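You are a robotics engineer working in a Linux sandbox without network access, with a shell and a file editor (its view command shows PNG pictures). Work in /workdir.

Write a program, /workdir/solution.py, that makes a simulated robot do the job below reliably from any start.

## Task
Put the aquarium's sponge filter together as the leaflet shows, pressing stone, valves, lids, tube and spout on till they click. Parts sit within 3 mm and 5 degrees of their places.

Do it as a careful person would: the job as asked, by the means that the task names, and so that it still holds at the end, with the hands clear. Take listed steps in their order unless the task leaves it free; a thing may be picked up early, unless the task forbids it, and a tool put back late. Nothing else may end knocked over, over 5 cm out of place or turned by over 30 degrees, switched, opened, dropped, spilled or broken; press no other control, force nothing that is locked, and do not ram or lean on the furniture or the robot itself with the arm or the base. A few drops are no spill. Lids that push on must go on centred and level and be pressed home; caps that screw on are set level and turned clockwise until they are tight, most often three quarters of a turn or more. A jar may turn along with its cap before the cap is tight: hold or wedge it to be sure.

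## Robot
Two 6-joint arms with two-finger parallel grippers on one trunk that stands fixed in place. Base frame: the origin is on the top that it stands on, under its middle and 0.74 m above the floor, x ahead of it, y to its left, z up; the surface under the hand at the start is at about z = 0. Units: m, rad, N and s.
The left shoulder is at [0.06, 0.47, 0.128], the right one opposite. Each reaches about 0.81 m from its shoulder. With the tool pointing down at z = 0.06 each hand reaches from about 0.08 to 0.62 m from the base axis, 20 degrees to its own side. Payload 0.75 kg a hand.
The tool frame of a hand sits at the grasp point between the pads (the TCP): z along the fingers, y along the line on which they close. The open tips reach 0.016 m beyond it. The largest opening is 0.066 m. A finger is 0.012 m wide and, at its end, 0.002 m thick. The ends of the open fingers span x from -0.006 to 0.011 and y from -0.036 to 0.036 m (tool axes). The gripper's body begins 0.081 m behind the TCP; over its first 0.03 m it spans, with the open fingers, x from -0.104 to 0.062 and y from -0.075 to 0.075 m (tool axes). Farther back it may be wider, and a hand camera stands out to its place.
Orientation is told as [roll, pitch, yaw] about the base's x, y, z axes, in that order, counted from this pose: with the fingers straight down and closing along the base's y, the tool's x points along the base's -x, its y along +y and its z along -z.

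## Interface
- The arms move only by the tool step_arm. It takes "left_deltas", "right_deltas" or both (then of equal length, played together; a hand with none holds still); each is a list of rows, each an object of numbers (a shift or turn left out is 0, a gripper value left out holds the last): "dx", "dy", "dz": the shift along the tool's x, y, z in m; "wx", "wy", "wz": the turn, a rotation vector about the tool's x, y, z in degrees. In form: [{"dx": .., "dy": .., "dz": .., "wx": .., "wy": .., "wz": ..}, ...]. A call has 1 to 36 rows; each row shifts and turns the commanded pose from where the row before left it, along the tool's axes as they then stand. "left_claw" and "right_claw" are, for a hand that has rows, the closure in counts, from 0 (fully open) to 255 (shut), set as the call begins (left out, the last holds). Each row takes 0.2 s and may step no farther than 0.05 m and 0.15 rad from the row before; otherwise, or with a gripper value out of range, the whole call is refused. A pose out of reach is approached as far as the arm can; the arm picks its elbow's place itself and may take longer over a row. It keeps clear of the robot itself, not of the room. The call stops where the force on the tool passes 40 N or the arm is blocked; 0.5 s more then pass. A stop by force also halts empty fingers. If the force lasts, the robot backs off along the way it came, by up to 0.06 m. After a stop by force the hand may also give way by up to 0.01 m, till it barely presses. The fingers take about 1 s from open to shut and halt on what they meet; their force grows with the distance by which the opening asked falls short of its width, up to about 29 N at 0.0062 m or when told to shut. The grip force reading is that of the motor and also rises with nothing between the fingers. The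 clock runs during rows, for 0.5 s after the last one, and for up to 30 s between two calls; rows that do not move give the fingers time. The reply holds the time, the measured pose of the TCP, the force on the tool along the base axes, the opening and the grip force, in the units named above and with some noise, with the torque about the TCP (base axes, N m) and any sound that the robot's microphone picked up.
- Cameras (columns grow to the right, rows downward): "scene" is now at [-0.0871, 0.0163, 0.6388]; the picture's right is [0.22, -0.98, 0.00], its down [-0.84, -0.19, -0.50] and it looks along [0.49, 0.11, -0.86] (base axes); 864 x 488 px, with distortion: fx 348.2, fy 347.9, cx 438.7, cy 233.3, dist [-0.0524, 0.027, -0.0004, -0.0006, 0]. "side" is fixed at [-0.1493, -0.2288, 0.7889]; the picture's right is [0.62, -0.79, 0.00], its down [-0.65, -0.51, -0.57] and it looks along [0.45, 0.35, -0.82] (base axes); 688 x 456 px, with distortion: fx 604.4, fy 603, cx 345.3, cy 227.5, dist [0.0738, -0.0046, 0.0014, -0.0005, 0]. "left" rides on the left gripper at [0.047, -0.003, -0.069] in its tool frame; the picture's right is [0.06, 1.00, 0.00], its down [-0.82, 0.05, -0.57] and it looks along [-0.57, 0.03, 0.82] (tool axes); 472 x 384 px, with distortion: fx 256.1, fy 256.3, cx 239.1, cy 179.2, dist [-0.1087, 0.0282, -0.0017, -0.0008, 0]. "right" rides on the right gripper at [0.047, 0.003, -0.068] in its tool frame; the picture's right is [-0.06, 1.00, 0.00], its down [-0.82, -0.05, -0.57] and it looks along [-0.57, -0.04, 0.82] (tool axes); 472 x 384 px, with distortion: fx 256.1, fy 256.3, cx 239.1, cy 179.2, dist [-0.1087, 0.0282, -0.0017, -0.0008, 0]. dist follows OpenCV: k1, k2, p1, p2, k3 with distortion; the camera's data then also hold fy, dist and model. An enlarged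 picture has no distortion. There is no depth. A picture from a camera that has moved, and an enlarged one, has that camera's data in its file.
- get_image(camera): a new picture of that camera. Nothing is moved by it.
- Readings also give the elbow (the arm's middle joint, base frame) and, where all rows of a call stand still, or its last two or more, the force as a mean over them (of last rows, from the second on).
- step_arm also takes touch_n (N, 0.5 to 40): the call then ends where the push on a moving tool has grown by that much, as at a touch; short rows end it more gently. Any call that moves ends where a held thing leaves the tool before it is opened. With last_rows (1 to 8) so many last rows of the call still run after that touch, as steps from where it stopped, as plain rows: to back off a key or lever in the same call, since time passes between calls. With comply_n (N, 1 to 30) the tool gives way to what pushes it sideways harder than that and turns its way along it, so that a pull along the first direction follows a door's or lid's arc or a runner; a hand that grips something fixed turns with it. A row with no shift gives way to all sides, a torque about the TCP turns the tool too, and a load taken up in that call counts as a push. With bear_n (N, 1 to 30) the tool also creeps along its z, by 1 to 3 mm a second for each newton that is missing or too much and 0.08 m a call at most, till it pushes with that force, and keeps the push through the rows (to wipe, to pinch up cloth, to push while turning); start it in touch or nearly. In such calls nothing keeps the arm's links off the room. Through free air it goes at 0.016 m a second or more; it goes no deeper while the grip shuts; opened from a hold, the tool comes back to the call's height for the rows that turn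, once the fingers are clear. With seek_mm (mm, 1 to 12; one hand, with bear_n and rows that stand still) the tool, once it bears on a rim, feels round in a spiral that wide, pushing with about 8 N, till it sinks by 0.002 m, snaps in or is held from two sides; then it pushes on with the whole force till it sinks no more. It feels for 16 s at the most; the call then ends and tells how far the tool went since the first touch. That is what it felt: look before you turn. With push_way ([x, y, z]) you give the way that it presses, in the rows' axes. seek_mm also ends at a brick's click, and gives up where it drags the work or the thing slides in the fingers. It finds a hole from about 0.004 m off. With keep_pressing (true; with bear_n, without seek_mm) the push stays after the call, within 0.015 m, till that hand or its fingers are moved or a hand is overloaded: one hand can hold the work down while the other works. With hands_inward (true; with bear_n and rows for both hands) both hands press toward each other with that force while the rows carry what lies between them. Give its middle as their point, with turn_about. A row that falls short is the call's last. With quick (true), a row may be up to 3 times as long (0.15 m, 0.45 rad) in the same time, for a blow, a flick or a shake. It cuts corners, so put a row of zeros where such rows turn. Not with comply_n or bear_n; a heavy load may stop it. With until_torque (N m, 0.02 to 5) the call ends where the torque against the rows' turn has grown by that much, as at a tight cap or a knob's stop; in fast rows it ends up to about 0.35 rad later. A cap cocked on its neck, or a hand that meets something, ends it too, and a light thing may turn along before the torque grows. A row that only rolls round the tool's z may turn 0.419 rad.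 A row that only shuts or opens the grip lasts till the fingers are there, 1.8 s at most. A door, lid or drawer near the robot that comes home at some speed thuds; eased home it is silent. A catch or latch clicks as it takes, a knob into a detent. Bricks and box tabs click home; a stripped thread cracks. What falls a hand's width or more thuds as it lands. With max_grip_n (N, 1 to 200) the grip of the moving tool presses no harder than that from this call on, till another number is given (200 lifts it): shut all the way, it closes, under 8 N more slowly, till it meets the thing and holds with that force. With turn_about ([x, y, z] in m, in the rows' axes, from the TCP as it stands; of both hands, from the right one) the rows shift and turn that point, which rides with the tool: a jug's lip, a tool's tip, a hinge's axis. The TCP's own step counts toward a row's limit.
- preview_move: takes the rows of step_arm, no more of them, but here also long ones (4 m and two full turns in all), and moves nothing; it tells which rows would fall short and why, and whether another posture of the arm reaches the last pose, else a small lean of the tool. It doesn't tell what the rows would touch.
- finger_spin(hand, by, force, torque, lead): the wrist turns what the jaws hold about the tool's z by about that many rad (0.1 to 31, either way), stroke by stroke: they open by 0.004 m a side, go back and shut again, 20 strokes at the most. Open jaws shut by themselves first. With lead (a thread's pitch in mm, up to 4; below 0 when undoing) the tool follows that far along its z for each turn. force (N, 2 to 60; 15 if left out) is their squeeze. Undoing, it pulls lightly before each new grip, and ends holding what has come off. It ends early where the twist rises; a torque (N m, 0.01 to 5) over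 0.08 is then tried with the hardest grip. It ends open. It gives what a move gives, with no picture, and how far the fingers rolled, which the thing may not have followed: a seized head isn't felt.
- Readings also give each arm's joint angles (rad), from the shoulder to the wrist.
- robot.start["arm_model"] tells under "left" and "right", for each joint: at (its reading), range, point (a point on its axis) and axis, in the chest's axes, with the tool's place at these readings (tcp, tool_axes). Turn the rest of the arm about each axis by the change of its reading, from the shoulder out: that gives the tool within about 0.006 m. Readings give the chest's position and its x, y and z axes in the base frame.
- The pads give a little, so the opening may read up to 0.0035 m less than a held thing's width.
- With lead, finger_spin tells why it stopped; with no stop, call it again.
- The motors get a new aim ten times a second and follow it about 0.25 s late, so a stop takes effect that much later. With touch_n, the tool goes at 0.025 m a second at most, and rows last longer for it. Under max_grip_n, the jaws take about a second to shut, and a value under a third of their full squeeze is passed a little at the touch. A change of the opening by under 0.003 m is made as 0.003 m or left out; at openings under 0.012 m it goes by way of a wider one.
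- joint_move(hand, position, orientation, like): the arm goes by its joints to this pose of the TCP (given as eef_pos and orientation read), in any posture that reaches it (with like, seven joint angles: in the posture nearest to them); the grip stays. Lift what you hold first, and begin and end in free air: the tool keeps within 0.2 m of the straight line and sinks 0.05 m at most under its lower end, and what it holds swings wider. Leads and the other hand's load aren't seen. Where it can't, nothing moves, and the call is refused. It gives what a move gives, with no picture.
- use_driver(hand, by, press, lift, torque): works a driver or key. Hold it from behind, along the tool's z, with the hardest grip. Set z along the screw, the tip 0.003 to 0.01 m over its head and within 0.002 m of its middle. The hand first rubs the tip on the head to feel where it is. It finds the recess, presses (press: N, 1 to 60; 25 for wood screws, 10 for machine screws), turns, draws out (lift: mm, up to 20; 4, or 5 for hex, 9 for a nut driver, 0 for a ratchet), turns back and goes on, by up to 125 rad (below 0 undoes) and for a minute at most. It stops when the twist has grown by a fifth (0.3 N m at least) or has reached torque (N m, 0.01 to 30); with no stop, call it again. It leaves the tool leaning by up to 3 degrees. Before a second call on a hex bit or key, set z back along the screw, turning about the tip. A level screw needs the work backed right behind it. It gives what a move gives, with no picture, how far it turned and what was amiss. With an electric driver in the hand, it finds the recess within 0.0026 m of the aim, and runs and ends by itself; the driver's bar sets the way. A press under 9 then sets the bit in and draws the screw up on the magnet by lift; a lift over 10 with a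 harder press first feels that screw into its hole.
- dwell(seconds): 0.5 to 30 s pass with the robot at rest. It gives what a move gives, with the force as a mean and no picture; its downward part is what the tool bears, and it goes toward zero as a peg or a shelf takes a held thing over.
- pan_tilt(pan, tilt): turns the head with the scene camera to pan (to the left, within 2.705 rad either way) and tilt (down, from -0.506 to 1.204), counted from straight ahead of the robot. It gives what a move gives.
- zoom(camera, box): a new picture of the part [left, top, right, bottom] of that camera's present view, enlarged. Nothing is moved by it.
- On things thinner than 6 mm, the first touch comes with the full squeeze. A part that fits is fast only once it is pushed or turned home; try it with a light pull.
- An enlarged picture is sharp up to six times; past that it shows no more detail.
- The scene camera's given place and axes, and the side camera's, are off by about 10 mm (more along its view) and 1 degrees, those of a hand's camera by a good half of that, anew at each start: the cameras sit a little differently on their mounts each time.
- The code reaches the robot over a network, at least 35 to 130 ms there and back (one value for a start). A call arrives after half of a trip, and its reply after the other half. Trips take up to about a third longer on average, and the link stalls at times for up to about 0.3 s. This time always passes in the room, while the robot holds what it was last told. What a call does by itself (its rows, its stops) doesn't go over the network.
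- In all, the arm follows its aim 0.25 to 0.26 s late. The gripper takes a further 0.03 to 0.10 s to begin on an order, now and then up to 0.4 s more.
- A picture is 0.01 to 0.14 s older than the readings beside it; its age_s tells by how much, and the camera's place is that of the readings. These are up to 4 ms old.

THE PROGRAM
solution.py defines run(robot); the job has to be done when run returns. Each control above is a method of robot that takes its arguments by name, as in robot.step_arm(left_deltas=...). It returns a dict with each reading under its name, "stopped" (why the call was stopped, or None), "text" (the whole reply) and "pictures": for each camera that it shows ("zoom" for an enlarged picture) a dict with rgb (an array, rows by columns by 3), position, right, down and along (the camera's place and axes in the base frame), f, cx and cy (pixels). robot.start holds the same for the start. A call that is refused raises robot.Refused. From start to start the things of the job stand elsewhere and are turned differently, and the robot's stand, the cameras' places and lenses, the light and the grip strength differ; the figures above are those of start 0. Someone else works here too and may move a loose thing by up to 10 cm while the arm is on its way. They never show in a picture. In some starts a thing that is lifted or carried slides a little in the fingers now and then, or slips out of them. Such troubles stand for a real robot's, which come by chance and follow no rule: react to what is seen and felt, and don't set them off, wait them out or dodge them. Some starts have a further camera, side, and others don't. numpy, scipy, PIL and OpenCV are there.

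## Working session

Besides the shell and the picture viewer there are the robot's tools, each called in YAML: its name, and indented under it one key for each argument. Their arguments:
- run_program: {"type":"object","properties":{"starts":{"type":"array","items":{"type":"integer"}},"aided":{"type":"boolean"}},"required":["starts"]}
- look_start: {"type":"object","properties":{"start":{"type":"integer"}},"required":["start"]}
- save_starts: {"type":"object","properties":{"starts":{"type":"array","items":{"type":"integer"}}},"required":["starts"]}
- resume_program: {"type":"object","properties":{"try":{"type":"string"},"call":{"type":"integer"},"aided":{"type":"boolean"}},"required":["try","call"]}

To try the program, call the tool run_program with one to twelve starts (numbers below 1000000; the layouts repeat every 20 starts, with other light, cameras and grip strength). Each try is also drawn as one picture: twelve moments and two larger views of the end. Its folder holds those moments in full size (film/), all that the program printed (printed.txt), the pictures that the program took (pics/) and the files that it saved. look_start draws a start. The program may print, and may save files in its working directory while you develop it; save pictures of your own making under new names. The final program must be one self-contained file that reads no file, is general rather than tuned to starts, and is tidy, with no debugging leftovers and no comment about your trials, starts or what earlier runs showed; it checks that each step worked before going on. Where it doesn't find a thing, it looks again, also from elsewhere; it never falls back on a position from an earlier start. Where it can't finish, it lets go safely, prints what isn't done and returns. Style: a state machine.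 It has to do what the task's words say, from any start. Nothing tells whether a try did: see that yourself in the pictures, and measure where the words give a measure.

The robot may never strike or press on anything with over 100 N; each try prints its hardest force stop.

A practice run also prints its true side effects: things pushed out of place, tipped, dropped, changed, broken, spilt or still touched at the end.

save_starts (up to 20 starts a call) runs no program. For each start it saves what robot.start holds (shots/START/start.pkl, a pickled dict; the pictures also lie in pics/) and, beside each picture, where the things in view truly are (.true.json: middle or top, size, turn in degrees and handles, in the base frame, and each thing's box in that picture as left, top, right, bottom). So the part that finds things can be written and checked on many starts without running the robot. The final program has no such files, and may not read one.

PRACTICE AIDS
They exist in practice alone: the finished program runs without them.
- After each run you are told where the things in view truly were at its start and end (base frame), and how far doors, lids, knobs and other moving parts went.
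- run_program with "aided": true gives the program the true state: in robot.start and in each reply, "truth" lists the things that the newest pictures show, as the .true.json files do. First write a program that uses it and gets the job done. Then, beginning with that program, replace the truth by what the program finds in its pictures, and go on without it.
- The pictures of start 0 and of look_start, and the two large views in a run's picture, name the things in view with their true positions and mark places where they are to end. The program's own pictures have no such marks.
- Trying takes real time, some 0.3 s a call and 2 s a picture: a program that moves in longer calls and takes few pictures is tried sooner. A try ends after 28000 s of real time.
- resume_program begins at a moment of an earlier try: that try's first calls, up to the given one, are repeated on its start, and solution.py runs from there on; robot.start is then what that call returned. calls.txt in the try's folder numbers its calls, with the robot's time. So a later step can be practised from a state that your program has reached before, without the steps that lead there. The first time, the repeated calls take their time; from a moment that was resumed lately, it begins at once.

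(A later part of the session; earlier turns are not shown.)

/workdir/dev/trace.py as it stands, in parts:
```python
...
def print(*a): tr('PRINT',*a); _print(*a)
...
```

```bash
cd /workdir; awk '/== press blue sponge/,0' runs/015_start42/trace.txt | cut -c1-200 | tail -50; tail -12 runs/015_start42/calls.txt | cut -c1-260
```

```text
== press blue sponge t=585 call=503
   bear(0.5) -> True (1) at [ 1.43  0.46 41.8 ] tilt 0.4 T(199,15,b97,tilt0,yaw-46) F [ 3.3 12.4  3.5] gap 49.0  
   bear(0.5) -> True (1) at [ 1.92  0.18 29.79] tilt 0.3 T(199,15,b86,tilt1,yaw-46) F [1.9 6.4 2.3] gap 49.3  
   bear(0.5) -> True (1) at [ 1.16  0.38 22.68] tilt 0.1 T(199,15,b80,tilt1,yaw-46) F [0.2 4.1 3.7] gap 49.0  
   bear(0.5) -> True (1) at [ 0.97  0.54 16.47] tilt 0.0 T(199,15,b74,tilt1,yaw-46) F [1.1 3.3 5.1] gap 49.0  
   bear(0.5) -> True (1) at [ 0.82  0.8  12.36] tilt 0.2 T(199,15,b70,tilt1,yaw-46) F [1.3 2.  4.4] gap 49.0  
   bear(0.5) -> True (1) at [ 1.1   0.74 10.56] tilt 0.2 T(199,15,b68,tilt1,yaw-46) F [1.1 0.4 3.9] gap 49.0  
   bear(0.5) -> True (1) at [1.01 0.87 8.86] tilt 0.2 T(199,15,b67,tilt1,yaw-46) F [1.3 3.  4.3] gap 49.3  
   bear(0.5) -> True (1) at [1.17 0.74 7.16] tilt 0.2 T(199,15,b65,tilt1,yaw-46) F [0.8 2.  5.5] gap 49.0  
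   bear(0.5) -> True (1) at [1.01 0.57 5.56] tilt 0.2 T(199,15,b63,tilt1,yaw-46) F [1.2 2.  4.7] gap 49.0  
   bear(0.5) -> True (1) at [1.16 0.85 4.06] tilt 0.2 T(199,15,b62,tilt1,yaw-46) F [0.7 1.8 3.1] gap 49.3  
   bear(0.5) -> True (1) at [1.03 0.78 2.96] tilt 0.2 T(199,15,b60,tilt1,yaw-46) F [1.1 2.  3.8] gap 49.3  
   bear(0.5) -> True (1) at [1.12 0.76 1.36] tilt 0.2 T(199,15,b59,tilt1,yaw-46) F [0.6 1.9 2.8] gap 49.0  
   bear(0.5) -> True (1) at [ 0.9   0.82 -0.54] tilt 0.2 T(199,15,b57,tilt1,yaw-46) F [0.2 2.7 4.1] gap 49.0  
   bear(0.5) -> True (1) at [ 0.49  0.91 -2.73] tilt 0.2 T(199,16,b55,tilt1,yaw-46) F [1.2 1.7 4.2] gap 49.0  
   bear(0.5) -> True (1) at [ 0.67  0.88 -5.03] tilt 0.2 T(199,16,b53,tilt0,yaw-46) F [0.4 2.7 6. ] gap 49.0  
   bear(0.5) -> True (1) at [ 0.41  0.88 -5.24] tilt 0.2 T(199,16,b53,tilt0,yaw-46) F [0.7 1.8 7.3] gap 49.0  
   bear(0.5) -> True (1) at [ 0.41  0.88 -5.44] tilt 0.2 T(199,16,b53,tilt0,yaw-46) F [-0.1  0.9  5.5] gap 49.0  
   bear(3) -> True (1) at [ 0.3   0.91 -6.23] tilt 0.2 T(199,16,b53,tilt0,yaw-46) F [-1.9 -5.3  4. ] gap 49.0  
   bear(6) -> True (1) at [  1.96   0.45 -10.29] tilt 0.4 T(199,15,b53,tilt0,yaw-45) F [-0.1 -1.9  4.9] gap 48.6  
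   bear(0) -> True (1) at [  1.76   0.51 -10.59] tilt 0.4 T(199,16,b53,tilt0,yaw-46) F [-0.2  1.8  2.6] gap 48.6  
   bear(0) -> True (1) at [  1.35   0.44 -10.64] tilt 0.3 T(199,16,b53,tilt0,yaw-46) F [-0.1  1.2  2.8] gap 48.6  
   spread -> None (1) at [  1.44   0.84 -10.74] tilt 0.3 T(199,16,b53,tilt0,yaw-46) F [-1.1 -2.7 -0.3] gap 59.8  
== check blue sponge t=613 call=530
     obs114 foot           n=159 sup=0.78 sur= 0.4 d=[  0.5   0.0  -0.5  -0.1  -0.1   0.1] ok=True
     obs115 blue sponge    n=223 sup=0.72 sur= 4.2 d=[ -0.0  -1.4   2.8  -0.1   0.1  -0.4] ok=True
== choose lift tube t=613 call=532
   plan right take 75/0 (-0.0) leave 90 (-0.1) spot [120. -30.   0.]
== fetch lift tube t=613 call=532
   spread -> None (1) tip [198.97  12.13 112.95] F [-1.3 -4.8  0.1] gap 48.6  
   !! right [] stopped in row 5 (right hand): the held thing left the tool; the commanded pose is now the measured one
PRINT Setback: the right arm was stopped: stopped in row 5 (right hand): the held thing left the tool; the commanded pose is now the measured one
== recover lift tube t=621 call=534
== finish lift tube t=621 call=534
   travel -> None (2) tip [ 328.42 -521.55  259.36] F [-6.4  2.3 -5.8] gap 44.6  
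PRINT Not done: lift tube
PRINT Not done: spout
525 609.1 s zoom
526 610.4 s step_arm
527 611.8 s step_arm
528 613.4 s step_arm
529 613.4 s zoom
530 613.5 s zoom
531 613.6 s zoom
532 614.0 s zoom
533 619.4 s step_arm
534 621.1 s step_arm
535 626.5 s step_arm
536 628.1 s step_arm
```

```bash
cd /workdir; awk '/== choose lift tube/,0' runs/015_start41/trace.txt | cut -c1-170
```

```text
== choose lift tube t=672 call=547
   plan left take -75/0 (-0.7) leave -135 (-0.2) spot None
== fetch lift tube t=672 call=547
   spread -> None (1) tip [212.22 146.42 119.33] F [ 1.1 -1.6 -3.2] gap 47.1  
   travel -> None (1) tip [239.88  -6.9  170.44] F [-6.7 18.1 -7.2] gap 47.1  
     obs128 lift tube      n=233 sup=0.74 sur= 1.1 d=[  1.3   0.3  -1.5  -0.2   0.0   0.0] ok=True
     obs129 lift tube      n=233 sup=0.80 sur= 0.4 d=[  0.3  -0.4  -0.4  -0.1  -0.1  -0.0] ok=True
   settle -> True (1) tip [240.13  -6.95 149.74] F [  3.1 -12.4   1.6] gap 47.1  
     obs130 lift tube      n=233 sup=0.73 sur= 0.3 d=[ -0.4  -0.1  -0.2   0.0   0.1  -0.0] ok=True
   settle -> True (3) tip [240.65  -8.    99.76] F [ 2.6 -5.8  2. ] gap 47.1  
     obs131 lift tube      n=215 sup=0.73 sur=11.3 d=[  0.9   0.6   0.2   0.1  -0.5  -0.0] ok=True
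   pick -> None (14) at [143.56 121.64  -4.94] tilt 0.5 T(240,-7,b19,tilt1,yaw-90) F [-0.4  1.1 -5.5] gap 24.0  
== thread lift tube t=690 call=561
   travel -> None (2) at [-1.1   2.96 52.63] tilt 0.4 T(252,181,b77,tilt0,yaw-151) F [ 2.  -1.7  3.2] gap 24.0  
     obs132 foot           n=195 sup=0.80 sur= 0.8 d=[  1.4  -1.0   0.4  -0.2  -0.1   0.0] ok=True
     obs133 lift tube      n=217 sup=0.85 sur= 0.5 d=[  0.2  -0.0   0.1  -0.0  -0.0  -0.0] ok=True
   regard -> None (2) at [-0.82  1.72 51.95] tilt 0.3 T(252,181,b77,tilt0,yaw-151) F [ 2.  -1.7  3.2] gap 24.0  
     obs134 foot           n=193 sup=0.77 sur= 0.3 d=[  0.3  -0.1   0.2  -0.1   0.0  -0.0] ok=True
     obs135 lift tube      n=217 sup=0.83 sur= 0.1 d=[  0.0  -0.0   0.0  -0.0   0.0  -0.0] ok=True
   regard -> None (2) at [-0.3   1.06 36.99] tilt 0.2 T(251,181,b62,tilt0,yaw-150) F [0.5 2.3 2.5] gap 24.0  
   settle -> True (6) at [ 0.25  0.44 35.35] tilt 0.2 T(251,181,b60,tilt0,yaw-151) F [-2.2  3.9 -1.2] gap 24.0  
     obs136 foot           n=181 sup=0.72 sur= 0.1 d=[ -0.1   0.2   0.1  -0.0  -0.0   0.0] ok=True
     obs137 lift tube      n=217 sup=0.83 sur= 0.1 d=[ -0.0  -0.0   0.1  -0.0   0.0  -0.0] ok=True
   regard -> None (2) at [ 0.46  1.94 17.65] tilt 0.3 T(251,180,b42,tilt0,yaw-151) F [ 0.7 -2.3  4.3] gap 24.0  
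   settle -> True (2) at [ 0.    0.76 15.77] tilt 0.4 T(250,181,b40,tilt0,yaw-151) F [-1.4  3.   0.4] gap 24.0  
   bear(0.5) -> True (1) at [0.15 0.07 6.52] tilt 0.1 T(250,181,b31,tilt0,yaw-151) F [ 2.  -1.7  3.4] gap 24.0  
   tap -> True (2) at [0.15 0.07 6.52] tilt 0.1 T(250,181,b31,tilt0,yaw-151) F [ 2.  -1.7  3.4] gap 24.0  
== press lift tube t=714 call=581
   bear(0.5) -> True (1) at [ 0.18 -0.28  3.03] tilt 0.0 T(250,182,b28,tilt0,yaw-151) F [ 1.6 -1.7  3.7] gap 24.0  
   bear(0.5) -> True (1) at [0.34 0.35 2.13] tilt 0.2 T(250,181,b27,tilt0,yaw-151) F [ 2.6 -3.3 10.4] gap 24.0  
   bear(0.5) -> True (1) at [0.36 0.75 2.13] tilt 0.2 T(250,181,b27,tilt0,yaw-151) F [ 3.2 -4.1 11.7] gap 24.0  
   bear(0.5) -> True (1) at [0.43 0.68 2.13] tilt 0.2 T(250,181,b27,tilt0,yaw-151) F [ 3.  -3.  11.4] gap 24.0  
   bear(4) -> True (1) at [0.56 0.89 2.13] tilt 0.4 T(250,181,b27,tilt0,yaw-151) F [ 3.4 -4.3 11.1] gap 24.0  
   bear(8) -> True (1) at [0.31 0.41 2.04] tilt 0.2 T(250,181,b27,tilt0,yaw-151) F [-0.9  2.3  9.9] gap 24.0  
   bear(12) -> True (1) at [0.29 0.01 1.94] tilt 0.2 T(250,182,b27,tilt0,yaw-151) F [-1.5  3.3 14.1] gap 24.0  
   !! left ['heard: snap'] None
   bear(16) -> True (1) at [-0.02  0.52  0.87] tilt 0.3 T(250,181,b26,tilt0,yaw-151) F [-1.1  2.2 15.8] gap 24.0 ['heard: snap'] 
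   bear(0) -> True (1) at [0.05 0.59 0.87] tilt 0.3 T(250,181,b26,tilt0,yaw-151) F [ 0.   1.5 -2. ] gap 24.0  
   bear(0) -> True (1) at [0.03 0.65 0.87] tilt 0.4 T(250,181,b26,tilt0,yaw-151) F [ 1.2  1.  -2. ] gap 24.0  
   spread -> None (1) at [0.54 1.96 0.97] tilt 0.6 T(250,181,b26,tilt0,yaw-151) F [ 2.7 -5.   1. ] gap 33.9  
== check lift tube t=730 call=597
     obs138 foot           n=209 sup=0.77 sur= 0.2 d=[  0.1  -0.2  -0.1  -0.1   0.1   0.0] ok=True
     obs139 lift tube      n=230 sup=0.85 sur= 0.3 d=[ -0.2  -0.0   0.9  -0.2   0.1  -0.0] ok=True
== choose spout t=730 call=599
   plan right take -1/0 (-0.3) leave 90 (-0.0) spot [140. -50.   0.]
== fetch spout t=730 call=599
   travel -> None (2) tip [255.75 659.14 262.29] F [-3.5 -6.3 -7.2] gap 33.9  
   spread -> None (1) tip [ 326.64 -523.9   260.17] F [-1.2  0.1 -0.8] gap 53.2  
   travel -> None (2) tip [236.49 -90.34  76.67] F [0.1 0.  3.5] gap 53.2  
     obs140 spout          n=121 sup=0.79 sur= 3.8 d=[ -0.4   5.1   2.0  -0.1   0.3  -0.1] ok=True
     obs141 spout          n=124 sup=0.87 sur= 0.5 d=[ -0.2   0.3   0.2  -0.1  -0.1   0.1] ok=True
   settle -> True (2) tip [238.45 -84.16  57.43] F [ 0.4  3.9 -3.5] gap 53.2  
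     obs142 spout          n=100 sup=0.88 sur= 3.4 d=[ -0.3   0.2  -1.7   0.0  -0.1   0.2] ok=True
   settle -> True (3) tip [239.21 -85.39   9.94] F [0.9 3.  1.1] gap 53.2  
     obs143 spout          n= 99 sup=0.86 sur= 0.4 d=[  0.3   0.1  -0.2  -0.3  -0.0   0.2] ok=True
   pick -> None (16) tip [239.53 -86.39  27.74] F [ 0.9  0.5 -5.6] gap 29.5  
== relay spout t=764 call=617
   travel -> None (1) tip [140.24 -50.58  26.71] F [0.3 2.1 4. ] gap 29.5  
     obs144 spout          n= 98 sup=0.83 sur= 0.2 d=[ -0.0  -0.1   0.0  -0.0  -0.0  -0.1] ok=True
   settle -> True (1) tip [140.26 -50.66  15.36] F [0.2 0.9 4. ] gap 29.5  
   bear(0.5) -> True (1) tip [140.16 -51.44   7.01] F [-0.2  1.2  4.2] gap 29.5  
   bear(0.5) -> True (1) tip [140.2  -51.1    6.61] F [ 0.4  0.6 12.7] gap 29.5  
   bear(0.5) -> True (1) tip [140.2  -51.     6.61] F [-1.   0.9 11.9] gap 29.5  
   bear(0) -> True (1) tip [140.61 -51.55   6.69] F [-0.5 -2.1  1.3] gap 29.5  
   spread -> None (1) tip [140.72 -51.55   6.59] F [ 0.7 -1.8  0.2] gap 40.5  
     obs145 spout          n=124 sup=0.77 sur= 1.8 d=[  0.1  -0.3   2.1  -0.1  -0.1   0.0] ok=True
== choose spout t=779 call=627
   plan left take -90/0 (-0.0) leave -223 (-5.5) spot None
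== fetch spout t=779 call=627
   travel -> None (2) tip [ 325.74 -522.28  259.38] F [-6.7  2.6 -5.5] gap 40.5  
   spread -> None (1) tip [256.1  662.1  264.47] F [-0.6 -0.2  0.1] gap 51.9  
   travel -> None (2) tip [139.51 -50.27  68.94] F [ 1.2 -3.   3.5] gap 51.9  
     obs146 spout          n=202 sup=0.84 sur= 7.8 d=[ -1.9   3.3   3.9   0.0   0.4   0.1] ok=True
     obs147 spout          n=204 sup=0.85 sur= 0.8 d=[ -0.1   0.1   0.4  -0.1  -0.1  -0.3] ok=True
   settle -> True (2) tip [140.44 -49.93  56.3 ] F [  3.2 -19.2  -0.4] gap 51.9  
     obs148 spout          n=201 sup=0.79 sur= 1.4 d=[ -0.2   0.1  -0.9  -0.1  -0.0  -0.1] ok=True
   settle -> True (5) tip [140.04 -49.27   6.45] F [ 0.3 -2.2  2.4] gap 51.9  
     obs149 spout          n=193 sup=0.79 sur= 1.0 d=[  0.1  -0.2  -0.2   0.0  -0.6   0.4] ok=True
   pick -> None (18) at [ 243.19   74.23 -137.63] tilt 1.1 T(138,-57,b11,tilt1,yaw1) F [-0.2  0.6 -5.9] gap 29.5  
== thread spout t=813 call=647
   travel -> None (2) at [-1.4  -1.79 36.56] tilt 1.1 T(240,193,b186,tilt1,yaw-133) F [ 5.  -9.3  3. ] gap 29.5  
     obs150 foot           n=303 sup=0.85 sur= 2.0 d=[  0.3  -2.7  -0.6  -0.4   0.2   0.1] ok=True
     obs151 lift tube      n=211 sup=0.82 sur= 0.2 d=[  0.1  -0.1   0.3  -0.1  -0.1  -0.0] ok=True
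     obs152 spout          n=193 sup=0.84 sur= 0.0 d=[  0.0  -0.0   0.0  -0.0  -0.0   0.0] ok=True
   regard -> None (3) at [-1.71 -3.98 38.1 ] tilt 0.9 T(240,193,b186,tilt1,yaw-133) F [ 5.  -9.3  3. ] gap 29.5  
     obs153 foot           n=293 sup=0.90 sur= 0.4 d=[  0.0  -0.3   0.1  -0.0   0.1  -0.0] ok=True
     obs154 lift tube      n=199 sup=0.86 sur= 1.7 d=[ -0.1   0.1   0.8   0.0   0.1   0.0] ok=True
     obs155 spout          n=193 sup=0.83 sur= 0.0 d=[ -0.0  -0.0   0.0  -0.0   0.0   0.0] ok=True
   regard -> None (3) at [-1.21 -2.54 22.04] tilt 0.6 T(241,191,b170,tilt1,yaw-133) F [ 0.9 -1.4  4.6] gap 29.5  
   settle -> False (14) at [-0.67 -0.75 17.46] tilt 0.6 T(242,189,b166,tilt1,yaw-133) F [-0.9  1.9  2.3] gap 29.5  
   bear(0.5) -> True (1) at [-0.56 -0.72 17.13] tilt 0.4 T(242,189,b165,tilt2,yaw-133) F [ 1.2  1.  12.5] gap 29.5  
   bear(0.5) -> True (1) at [-0.49 -0.79 17.13] tilt 0.4 T(242,189,b165,tilt2,yaw-133) F [ 1.1  0.4 11.1] gap 29.5  
   tap -> False (3) at [-0.49 -0.79 17.13] tilt 0.4 T(242,189,b165,tilt2,yaw-133) F [ 1.1  0.4 11.1] gap 29.5  
     obs156 foot           n=297 sup=0.90 sur= 0.6 d=[  0.1  -0.0  -0.3   0.0   0.0  -0.1] ok=True
     obs157 lift tube      n=174 sup=0.88 sur= 1.5 d=[ -0.1   0.1   0.4   0.1   0.1   0.0] ok=True
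     obs158 spout          n=193 sup=0.84 sur= 1.4 d=[  0.1  -0.1  -0.0  -0.6  -0.7   0.0] ok=True
   regard -> None (3) at [-0.44 -0.81 16.95] tilt 1.0 T(242,189,b165,tilt2,yaw-133) F [ 1.1  0.4 11.1] gap 29.5  
   settle -> True (2) at [ 0.36 -0.52 20.32] tilt 0.9 T(242,188,b169,tilt1,yaw-133) F [ 4.3 -5.3  0.4] gap 29.5  
   bear(0.5) -> True (1) at [ 0.4   0.74 16.85] tilt 0.3 T(243,187,b166,tilt1,yaw-133) F [ 3.3 -4.3 12.4] gap 29.5  
   bear(0.5) -> True (1) at [ 0.33  0.7  16.86] tilt 0.4 T(243,187,b166,tilt1,yaw-133) F [ 3.6 -2.9 11.8] gap 29.5  
   tap -> False (3) at [ 0.33  0.7  16.86] tilt 0.4 T(243,187,b166,tilt1,yaw-133) F [ 3.6 -2.9 11.8] gap 29.5  
     obs159 foot           n=299 sup=0.89 sur= 1.3 d=[  0.3   0.2  -0.5   0.0  -0.0   0.0] ok=True
     obs160 lift tube      n=170 sup=0.88 sur= 1.3 d=[ -0.1   0.1   0.2   0.0   0.1   0.0] ok=True
     obs161 spout          n=194 sup=0.83 sur= 0.3 d=[  0.1  -0.0   0.0  -0.2  -0.3   0.0] ok=True
   regard -> None (3) at [ 0.58  0.65 16.89] tilt 0.7 T(243,187,b166,tilt1,yaw-133) F [ 3.6 -2.9 11.8] gap 29.5  
   settle -> True (2) at [-0.02 -0.11 20.12] tilt 0.6 T(243,188,b169,tilt1,yaw-133) F [ 0.1  0.7 -5.6] gap 29.5  
   bear(0.5) -> True (1) at [ 0.42  0.93 10.49] tilt 0.2 T(243,187,b160,tilt0,yaw-133) F [ 2.4 -3.9  3.4] gap 29.5  
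   bear(0.5) -> True (1) at [0.35 0.76 7.31] tilt 0.1 T(243,187,b156,tilt0,yaw-133) F [ 2.1 -3.5  4.2] gap 29.5  
   tap -> True (3) at [0.35 0.76 7.31] tilt 0.1 T(243,187,b156,tilt0,yaw-133) F [ 2.1 -3.5  4.2] gap 29.5  
== press spout t=864 call=691
   bear(0.5) -> True (1) at [0.53 1.36 5.52] tilt 0.1 T(243,187,b155,tilt0,yaw-133) F [ 1.5 -1.6  4. ] gap 29.5  
   bear(0.5) -> True (1) at [0.68 1.26 4.53] tilt 0.1 T(243,187,b154,tilt0,yaw-133) F [ 1.  -0.8  4.9] gap 29.5  
   bear(0.5) -> True (1) at [0.61 1.33 4.13] tilt 0.1 T(243,187,b153,tilt0,yaw-133) F [ 1.4 -0.9  7. ] gap 29.5  
   bear(0.5) -> True (1) at [0.55 1.55 4.03] tilt 0.1 T(244,187,b153,tilt1,yaw-133) F [ 2.  -1.8 10.2] gap 29.5  
   bear(4) -> True (1) at [0.64 1.18 4.02] tilt 0.1 T(243,187,b153,tilt0,yaw-133) F [-0.2  0.5  6.5] gap 29.5  
   bear(8) -> True (1) at [0.49 1.19 4.02] tilt 0.1 T(243,187,b153,tilt0,yaw-133) F [ 0.5 -1.3 10.2] gap 29.5  
   bear(12) -> True (1) at [0.49 1.19 3.92] tilt 0.1 T(243,187,b153,tilt0,yaw-133) F [ 1.1  0.2 13.8] gap 29.5  
   bear(16) -> True (1) at [0.42 1.12 3.82] tilt 0.1 T(243,187,b153,tilt0,yaw-133) F [ 1.3  0.5 16.4] gap 29.5  
   !! left ['heard: snap'] None
   bear(20) -> True (1) at [0.11 1.09 2.81] tilt 0.0 T(244,187,b152,tilt0,yaw-133) F [ 1.8 -0.5 20.1] gap 29.5 ['heard: snap'] 
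   bear(0) -> True (1) at [0.18 1.16 2.91] tilt 0.0 T(244,187,b152,tilt0,yaw-133) F [ 0.8 -0.4 -0.2] gap 29.5  
   bear(0) -> True (1) at [0.25 1.3  2.93] tilt 0.0 T(244,187,b152,tilt0,yaw-133) F [ 0.9 -1.1  0.9] gap 29.5  
   spread -> None (1) at [0.18 1.23 3.03] tilt 0.0 T(244,187,b152,tilt0,yaw-133) F [-1.4  3.7 -3.3] gap 40.5  
== check spout t=882 call=708
     obs162 foot           n=269 sup=0.88 sur= 0.5 d=[ -0.3  -0.7  -0.5  -0.1   0.1   0.0] ok=True
     obs163 spout          n=204 sup=0.85 sur= 9.6 d=[  0.8  -0.7   5.1  -0.2  -0.1   0.0] ok=True
== choose  t=882 call=710
== finish  t=882 call=710
   travel -> None (2) tip [254.94 658.24 256.99] F [-3.6 -4.7 -7.1] gap 40.5  
```

```bash
cd /workdir; ls -la --time-style=full-iso runs/015_start*/film.png runs/015_start0/pics/00[01]*; ls runs/008_start20/pics; cat dev/io_.py dev/shapefit.py dev/mont.py; cat runs/008_start20/pics/007*.json
```

```text
-rw-r--r-- 1 agent agent 1390181 1970-01-01 00:00:00.000000000 +0000 runs/015_start0/film.png
-rw-r--r-- 1 agent agent     277 1970-01-01 00:00:00.000000000 +0000 runs/015_start0/pics/000_left.json
-rw-r--r-- 1 agent agent  249414 1970-01-01 00:00:00.000000000 +0000 runs/015_start0/pics/000_left.png
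-rw-r--r-- 1 agent agent     278 1970-01-01 00:00:00.000000000 +0000 runs/015_start0/pics/000_right.json
-rw-r--r-- 1 agent agent  271680 1970-01-01 00:00:00.000000000 +0000 runs/015_start0/pics/000_right.png
-rw-r--r-- 1 agent agent     275 1970-01-01 00:00:00.000000000 +0000 runs/015_start0/pics/000_scene.json
-rw-r--r-- 1 agent agent  552222 1970-01-01 00:00:00.000000000 +0000 runs/015_start0/pics/000_scene.png
-rw-r--r-- 1 agent agent     276 1970-01-01 00:00:00.000000000 +0000 runs/015_start0/pics/000_side.json
-rw-r--r-- 1 agent agent  516683 1970-01-01 00:00:00.000000000 +0000 runs/015_start0/pics/000_side.png
-rw-r--r-- 1 agent agent     195 1970-01-01 00:00:00.000000000 +0000 runs/015_start0/pics/001_zoom.json
-rw-r--r-- 1 agent agent  250764 1970-01-01 00:00:00.000000000 +0000 runs/015_start0/pics/001_zoom.png
-rw-r--r-- 1 agent agent 1345930 1970-01-01 00:00:00.000000000 +0000 runs/015_start41/film.png
-rw-r--r-- 1 agent agent 1298503 1970-01-01 00:00:00.000000000 +0000 runs/015_start42/film.png
-rw-r--r-- 1 agent agent 1440795 1970-01-01 00:00:00.000000000 +0000 runs/015_start43/film.png
000_left.json
000_left.png
000_right.json
000_right.png
000_scene.json
000_scene.png
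000_side.json
000_side.png
005_scene.json
005_scene.png
006_zoom.json
006_zoom.png
007_zoom.json
007_zoom.png
008_zoom.json
008_zoom.png
009_zoom.json
009_zoom.png
011_scene.json
011_scene.png
012_zoom.json
012_zoom.png
import json,cv2,numpy as np,glob,pickle,os,sys
np.set_printoptions(precision=3,suppress=True,linewidth=170)
def lib(upto='99'):
    g={}
    for f in sorted(glob.glob('/workdir/src/*.py')):
        if os.path.basename(f)[:2]<=upto: exec(compile(open(f).read(),f,'exec'),g)
    return g
def loadpic(path):
    d=json.load(open(path[:-4]+'.json')); d={k:(np.array(v) if isinstance(v,list) else v) for k,v in d.items()}
    d['rgb']=cv2.imread(path)[:,:,::-1].copy(); return d
def rundir(n): return glob.glob(f'/workdir/runs/{int(n):03d}_*')[0]
def loadlog(n):
    "log entries with their pictures attached, in order"
    d=rundir(n); L=pickle.load(open(d+'/log.pkl','rb'))
    files=[f for f in sorted(glob.glob(d+'/pics/*.png'),key=lambda f:int(os.path.basename(f).split('_')[0])) if not os.path.basename(f).startswith('000')]
    i=0
    for n_,k,r in L[1:]:
        for c,p in r.get('pictures',{}).items():
            p['file']=files[i]; i+=1
    return L
def rundir(n):
    if isinstance(n,str) and '_' in n: a,b=n.split('_'); return f'/workdir/runs/{int(a):03d}_start{b}'
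    return glob.glob(f'/workdir/runs/{int(n):03d}_*')[0]
from io_ import *
g=lib('39'); globals().update(g)
def draw(pic,items,blockers=(),zoom=1,gamma=0.7):
    im=(255*(pic.rgb[:,:,::-1]/255.)**gamma).astype(np.uint8)
    if zoom!=1: im=cv2.resize(im,None,fx=zoom,fy=zoom,interpolation=cv2.INTER_CUBIC)
    for shape,pose in items:
        s=EdgeSamples(shape,pose,pic,blockers)
        if len(s)<4: continue
        w=np.maximum(0.25*MM,0.8/s.scale)
        o,st=s.peaks(3*np.median(w)); seen,cr=match_edges(o,st,np.zeros(len(s)),w)
        for p,c in zip(s.pixels,cr):
            cv2.circle(im,tuple(np.round(((p+0.5)*zoom-0.5)*16).astype(int)),14,(0,255,255) if c>0.3 else (255,0,255),-1,cv2.LINE_AA,4)
    return im
def bundle(make,par,sig,views,widths=(1.5,1.2,1,0.7,0.5,0.4,0.3,0.25,0.2,0.2),verbose=True):
    """views: list of dict(pose,prior,spread,pics,blockers)"""
    names=[k for k in par if sig.get(k,0)>0]; p0=dict(par); par=dict(par)
    for width in widths:
        if not hasattr(views[0]['pics'][0],'extra'): sh=make(**par); alt=[make(**{**par,k:par[k]+1e-4}) for k in names]
        n=len(names); N=n+6*len(views); blocks=[]
        for vi,v in enumerate(views):
            for pic in v['pics']:
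                if hasattr(pic,'extra'):
                    sh=make(**par,**pic.extra); alt=[make(**{**par,k:par[k]+1e-4},**pic.extra) for k in names]
                s=EdgeSamples(sh,v['pose'],pic,v.get('blockers',()))
                if len(s)<4: continue
                eye=carry(inverse(v['pose']),pic.eye); P=sh.outline(eye)[0]
                J=np.zeros((len(s),N))
                for j,a in enumerate(alt):
                    Q=a.outline(eye)[0]
                    if len(Q)==len(P): J[:,j]=((((Q-P)[s.kept]/1e-4)@v['pose'][:3,:3].T)*s.push).sum(1)
                J[:,n+6*vi:n+6*vi+6]=s.jacobian
                w=np.maximum(width*MM,0.8/s.scale)
                blocks.append((J,*s.peaks(3*np.median(w)),w,np.full(len(s),vi)))
        J,O,S,W,V=[np.concatenate(b) for b in zip(*blocks)]
        Pm=np.zeros((N,N)); mv=np.zeros(N)
        for j,k in enumerate(names): Pm[j,j]=1/sig[k]**2; mv[j]=par[k]-p0[k]
        for vi,v in enumerate(views):
            sl=slice(n+6*vi,n+6*vi+6); Pm[sl,sl]=np.linalg.inv(v['spread']); mv[sl]=twist_between(v['prior'],v['pose'])
        step=np.zeros(N)
        for _ in range(6):
            seen,cr=match_edges(O,S,J@step,W); w=J.T*(cr/(2*W)**2); I=w@J+Pm
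            step=np.linalg.solve(I,w@seen-Pm@mv)
        for j,k in enumerate(names): par[k]+=step[j]
        for vi,v in enumerate(views): v['pose']=nudged(v['pose'],step[n+6*vi:n+6*vi+6]); v['support']=cr[V==vi].mean() if (V==vi).any() else 0
    sd=np.sqrt(np.diag(np.linalg.inv(I)))
    if verbose:
        print('  '.join(f'{k}={par[k]:.2f}±{sd[j]:.2f}' for j,k in enumerate(names)))
        print('support',np.round([v['support'] for v in views],2))
    return par
def diagcov(t,r): return np.diag(np.r_[np.ones(3)*t*MM,np.ones(3)*r*DEG]**2)
def locate(sh,prior,pics,blockers=(),reach=0.03,t=10,r=4,n=6):
    c=[]
    for sc in(0.94,0.97,1,1.03,1.06):
        p=prior.copy(); p[:3,3]=pics[0].eye+(p[:3,3]-pics[0].eye)*sc; c.append(p)
    fits=[refine(sh,p,prior,diagcov(t,r),pics,blockers,widths=(2,1.5,1.2,0.8,0.5,0.3)) for p in slide(sh,c,pics[0],blockers,reach,n,1.5*MM)]
    return max(fits,key=lambda f:f.merit)

def undist(d):
    K=np.array([[d['f'],0,d['cx']],[0,d['fy'],d['cy']],[0,0,1]]); K2=K.copy(); K2[1,1]=d['f']
    e=dict(d); e['rgb']=cv2.undistort(d['rgb'],K,np.array(d['dist']),None,K2); return e
def toolpose(r,h): return frame(r[h+'_eef_pos'],Rotation.from_euler('xyz',r[h+'_orientation']).as_matrix()@TOOL_DOWN)
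import sys,cv2,numpy as np,os
def mont(files,cols,w,out='/tmp/m.png',label=True):
    ims=[]
    for f in files:
        im=cv2.imread(f) if isinstance(f,str) else f
        h=int(round(im.shape[0]*w/im.shape[1])); im=cv2.resize(im,(w,h),interpolation=cv2.INTER_AREA if w<im.shape[1] else cv2.INTER_CUBIC)
        if label and isinstance(f,str): cv2.putText(im,os.path.basename(f)[:-4],(3,14),0,0.45,(0,255,255),1)
        ims.append(im)
    H=max(i.shape[0] for i in ims)
    ims=[np.pad(i,((0,H-i.shape[0]),(0,0),(0,0))) for i in ims]
    while len(ims)%cols: ims.append(np.zeros_like(ims[0]))
    cv2.imwrite(out,np.vstack([np.hstack(ims[i:i+cols]) for i in range(0,len(ims),cols)]))
if __name__=='__main__': mont(sys.argv[3:],int(sys.argv[1]),int(sys.argv[2]))
{"position": [-0.0856, 0.0231, 0.6422], "right": [0.2958, -0.9552, 0.0], "down": [-0.803, -0.2487, -0.5416], "along": [0.5173, 0.1602, -0.8407], "f": 1079.6, "cx": 427.7, "cy": 195.6, "age_s": 0.03}
```

```bash
cd /workdir; python3 dev/mont.py 2 860 runs/008_start20/pics/00[6789]_zoom.png runs/008_start20/pics/005_scene.png runs/008_start23/pics/005_scene.png; python3 -c "
import json
for s in range(20,30):
    d=json.load(open(f'/workdir/runs/008_start{s}/pics/005_scene.json')); print(s,d['position'],d['f'],d['cx'],d['cy'],d.get('dist'))
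"; cat dev/e8.py | head -40
```

```text
20 [-0.0856, 0.0231, 0.6422] 350.9 438.7 233.3 [-0.0524, 0.027, -0.0004, -0.0006, 0]
21 [-0.0857, 0.0229, 0.642] 367.3 438.7 233.3 [-0.0524, 0.027, -0.0004, -0.0006, 0]
22 [-0.0858, 0.0231, 0.642] 355.5 438.7 233.3 [-0.0524, 0.027, -0.0004, -0.0006, 0]
def ori(yaw,pitch=0): return turn(yaw*DEG*UP)@turn([0,-pitch*DEG,0])@TOOL_DOWN
def jfor(a,T):
    k=a.kinematics; d=T[:3,3]-k.pivots[0]; h=np.arctan2(d[1],d[0]); sg=k.axes[0][2]
    q=np.array([h*sg,0,1.5,0,1.5,0]); P=k.forward(q)[0]
    q[5]=wrap(yaw_of(T@frame(axes=TOOL_DOWN))-yaw_of(P@frame(axes=TOOL_DOWN)))*np.sign(k.axes[5][2])
    q=k.solve(T,q)
    if q is None: return None
    q[5]=wrap(q[5]); return q if k.allows(q) else None
def main(robot):
    L=Arm(robot,'left'); R=Arm(robot,'right')
    R.go(jfor(R,frame((0.33,-0.52,0.28),ori(0))),0.045)
    L.go(jfor(L,frame((0.26,0.66,0.28),ori(35))),0.045)
    robot.pan_tilt(pan=0.3,tilt=1.0)
    full=Picture(robot.get_image(camera='scene')['pictures']['scene'])
    def zoom(points):
        px=full.project(np.array(points))[0]; lo=np.maximum(px.min(0),0); hi=np.minimum(px.max(0),full.size)
        robot.zoom(camera='scene',box=[int(lo[0]),int(lo[1]),int(hi[0]),int(hi[1])])
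    for y in(0.36,0.12,-0.12):
        zoom([(x,y+dy,z) for x in(0.14,0.42) for dy in(-0.13,0.13) for z in(0,0.05)])
    zoom([(x,y,z) for x in(0.1,0.46) for y in(-0.3,0.55) for z in(0,0.05)])
    lf=[t for t in robot.start['truth'] if 'leaflet' in t['name']][0]
    P=upright(lf['centre'],lf['yaw']*DEG)
    robot.pan_tilt(pan=float(np.arctan2(lf['centre'][1],lf['centre'][0])),tilt=0.7)
    full=Picture(robot.get_image(camera='scene')['pictures']['scene'])
    zoom(carry(P,[(-0.21,-0.095,-0.133),(0.21,-0.095,-0.133),(-0.21,0,0.133),(0.21,0,0.133)]))[ WARN:0@0.222] global loadsave.cpp:275 findDecoder imread_('runs/008_start23/pics/005_scene.png'): can't open/read file: check file path/integrity
Traceback (most recent call last):
  File "/workdir/dev/mont.py", line 13, in <module>
    if __name__=='__main__': mont(sys.argv[3:],int(sys.argv[1]),int(sys.argv[2]))
                             ~~~~^^^^^^^^^^^^^^^^^^^^^^^^^^^^^^^^^^^^^^^^^^^^^^^^
  File "/workdir/dev/mont.py", line 6, in mont
    h=int(round(im.shape[0]*w/im.shape[1])); im=cv2.resize(im,(w,h),interpolation=cv2.INTER_AREA if w<im.shape[1] else cv2.INTER_CUBIC)
                ^^^^^^^^
AttributeError: 'NoneType' object has no attribute 'shape'
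Traceback (most recent call last):
  File "<string>", line 4, in <module>
    d=json.load(open(f'/workdir/runs/008_start{s}/pics/005_scene.json')); print(s,d['position'],d['f'],d['cx'],d['cy'],d.get('dist'))
                ~~~~^^^^^^^^^^^^^^^^^^^^^^^^^^^^^^^^^^^^^^^^^^^^^^^^^^^
FileNotFoundError: [Errno 2] No such file or directory: '/workdir/runs/008_start23/pics/005_scene.json'
```

View /tmp/m.png

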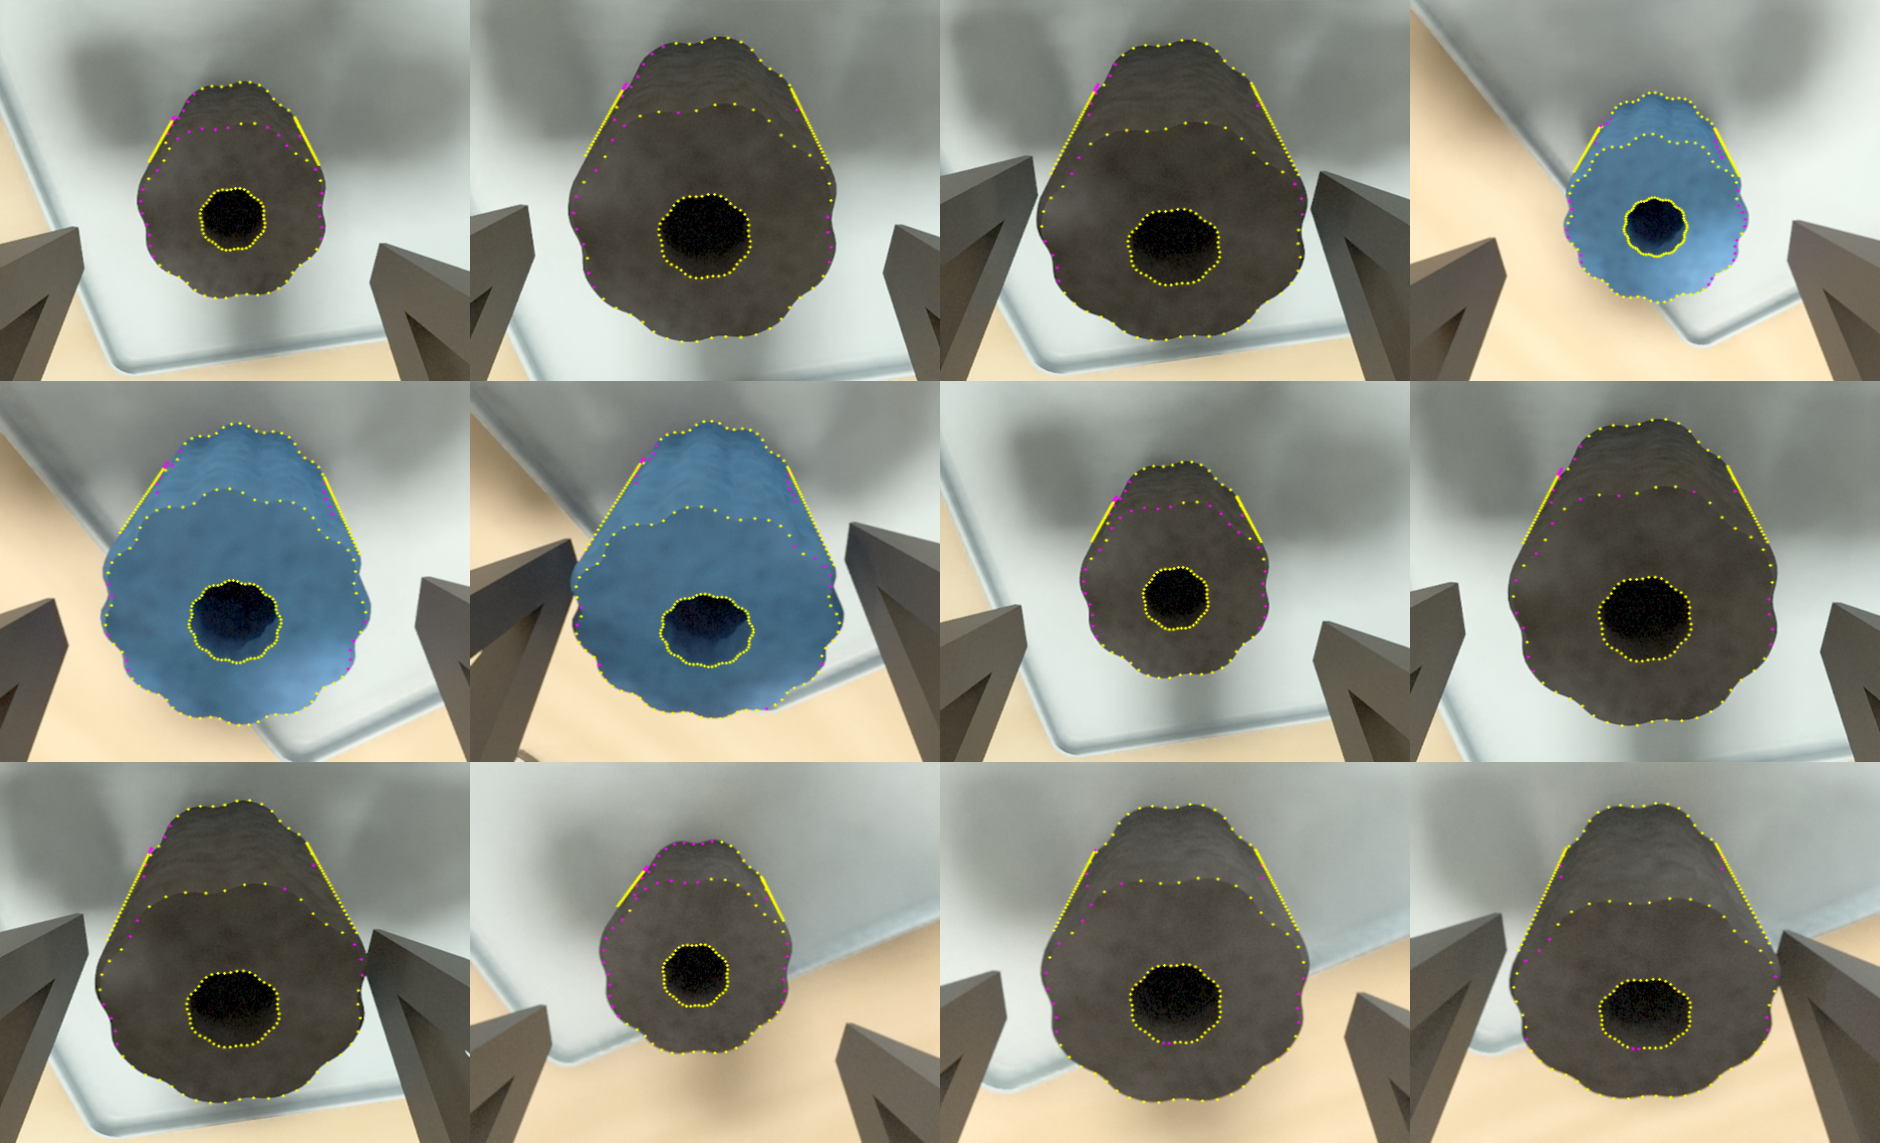

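```bash
cd /workdir; for s in 20 21 22 23 24 25 26 27 28 29; do echo $s $(ls runs/008_start$s/pics/*.png | xargs -n1 basename | tr '\n' ' '); done; python3 dev/mont.py 2 860 runs/008_start20/pics/00[6789]_zoom.png runs/008_start20/pics/005_scene.png runs/008_start20/pics/012_zoom.png
```

```text
20 000_left.png 000_right.png 000_scene.png 000_side.png 005_scene.png 006_zoom.png 007_zoom.png 008_zoom.png 009_zoom.png 011_scene.png 012_zoom.png
21 000_left.png 000_right.png 000_scene.png 000_side.png 005_scene.png 006_zoom.png 007_zoom.png 008_zoom.png 009_zoom.png 011_scene.png 012_zoom.png
22 000_left.png 000_right.png 000_scene.png 000_side.png 005_scene.png 006_zoom.png 007_zoom.png 008_zoom.png 009_zoom.png 011_scene.png 012_zoom.png
23 000_left.png 000_right.png 000_scene.png 000_side.png
24 000_left.png 000_right.png 000_scene.png 000_side.png 005_scene.png 006_zoom.png 007_zoom.png 008_zoom.png 009_zoom.png 011_scene.png 012_zoom.png
25 000_left.png 000_right.png 000_scene.png 000_side.png 005_scene.png 006_zoom.png 007_zoom.png 008_zoom.png 009_zoom.png 011_scene.png 012_zoom.png
26 000_left.png 000_right.png 000_scene.png 000_side.png
27 000_left.png 000_right.png 000_scene.png 000_side.png 005_scene.png 006_zoom.png 007_zoom.png 008_zoom.png 009_zoom.png 011_scene.png 012_zoom.png
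28 000_left.png 000_right.png 000_scene.png 000_side.png 005_scene.png 006_zoom.png 007_zoom.png 008_zoom.png 009_zoom.png 011_scene.png 012_zoom.png
29 000_left.png 000_right.png 000_scene.png 000_side.png 005_scene.png 006_zoom.png 007_zoom.png 008_zoom.png 009_zoom.png 011_scene.png 012_zoom.png
```

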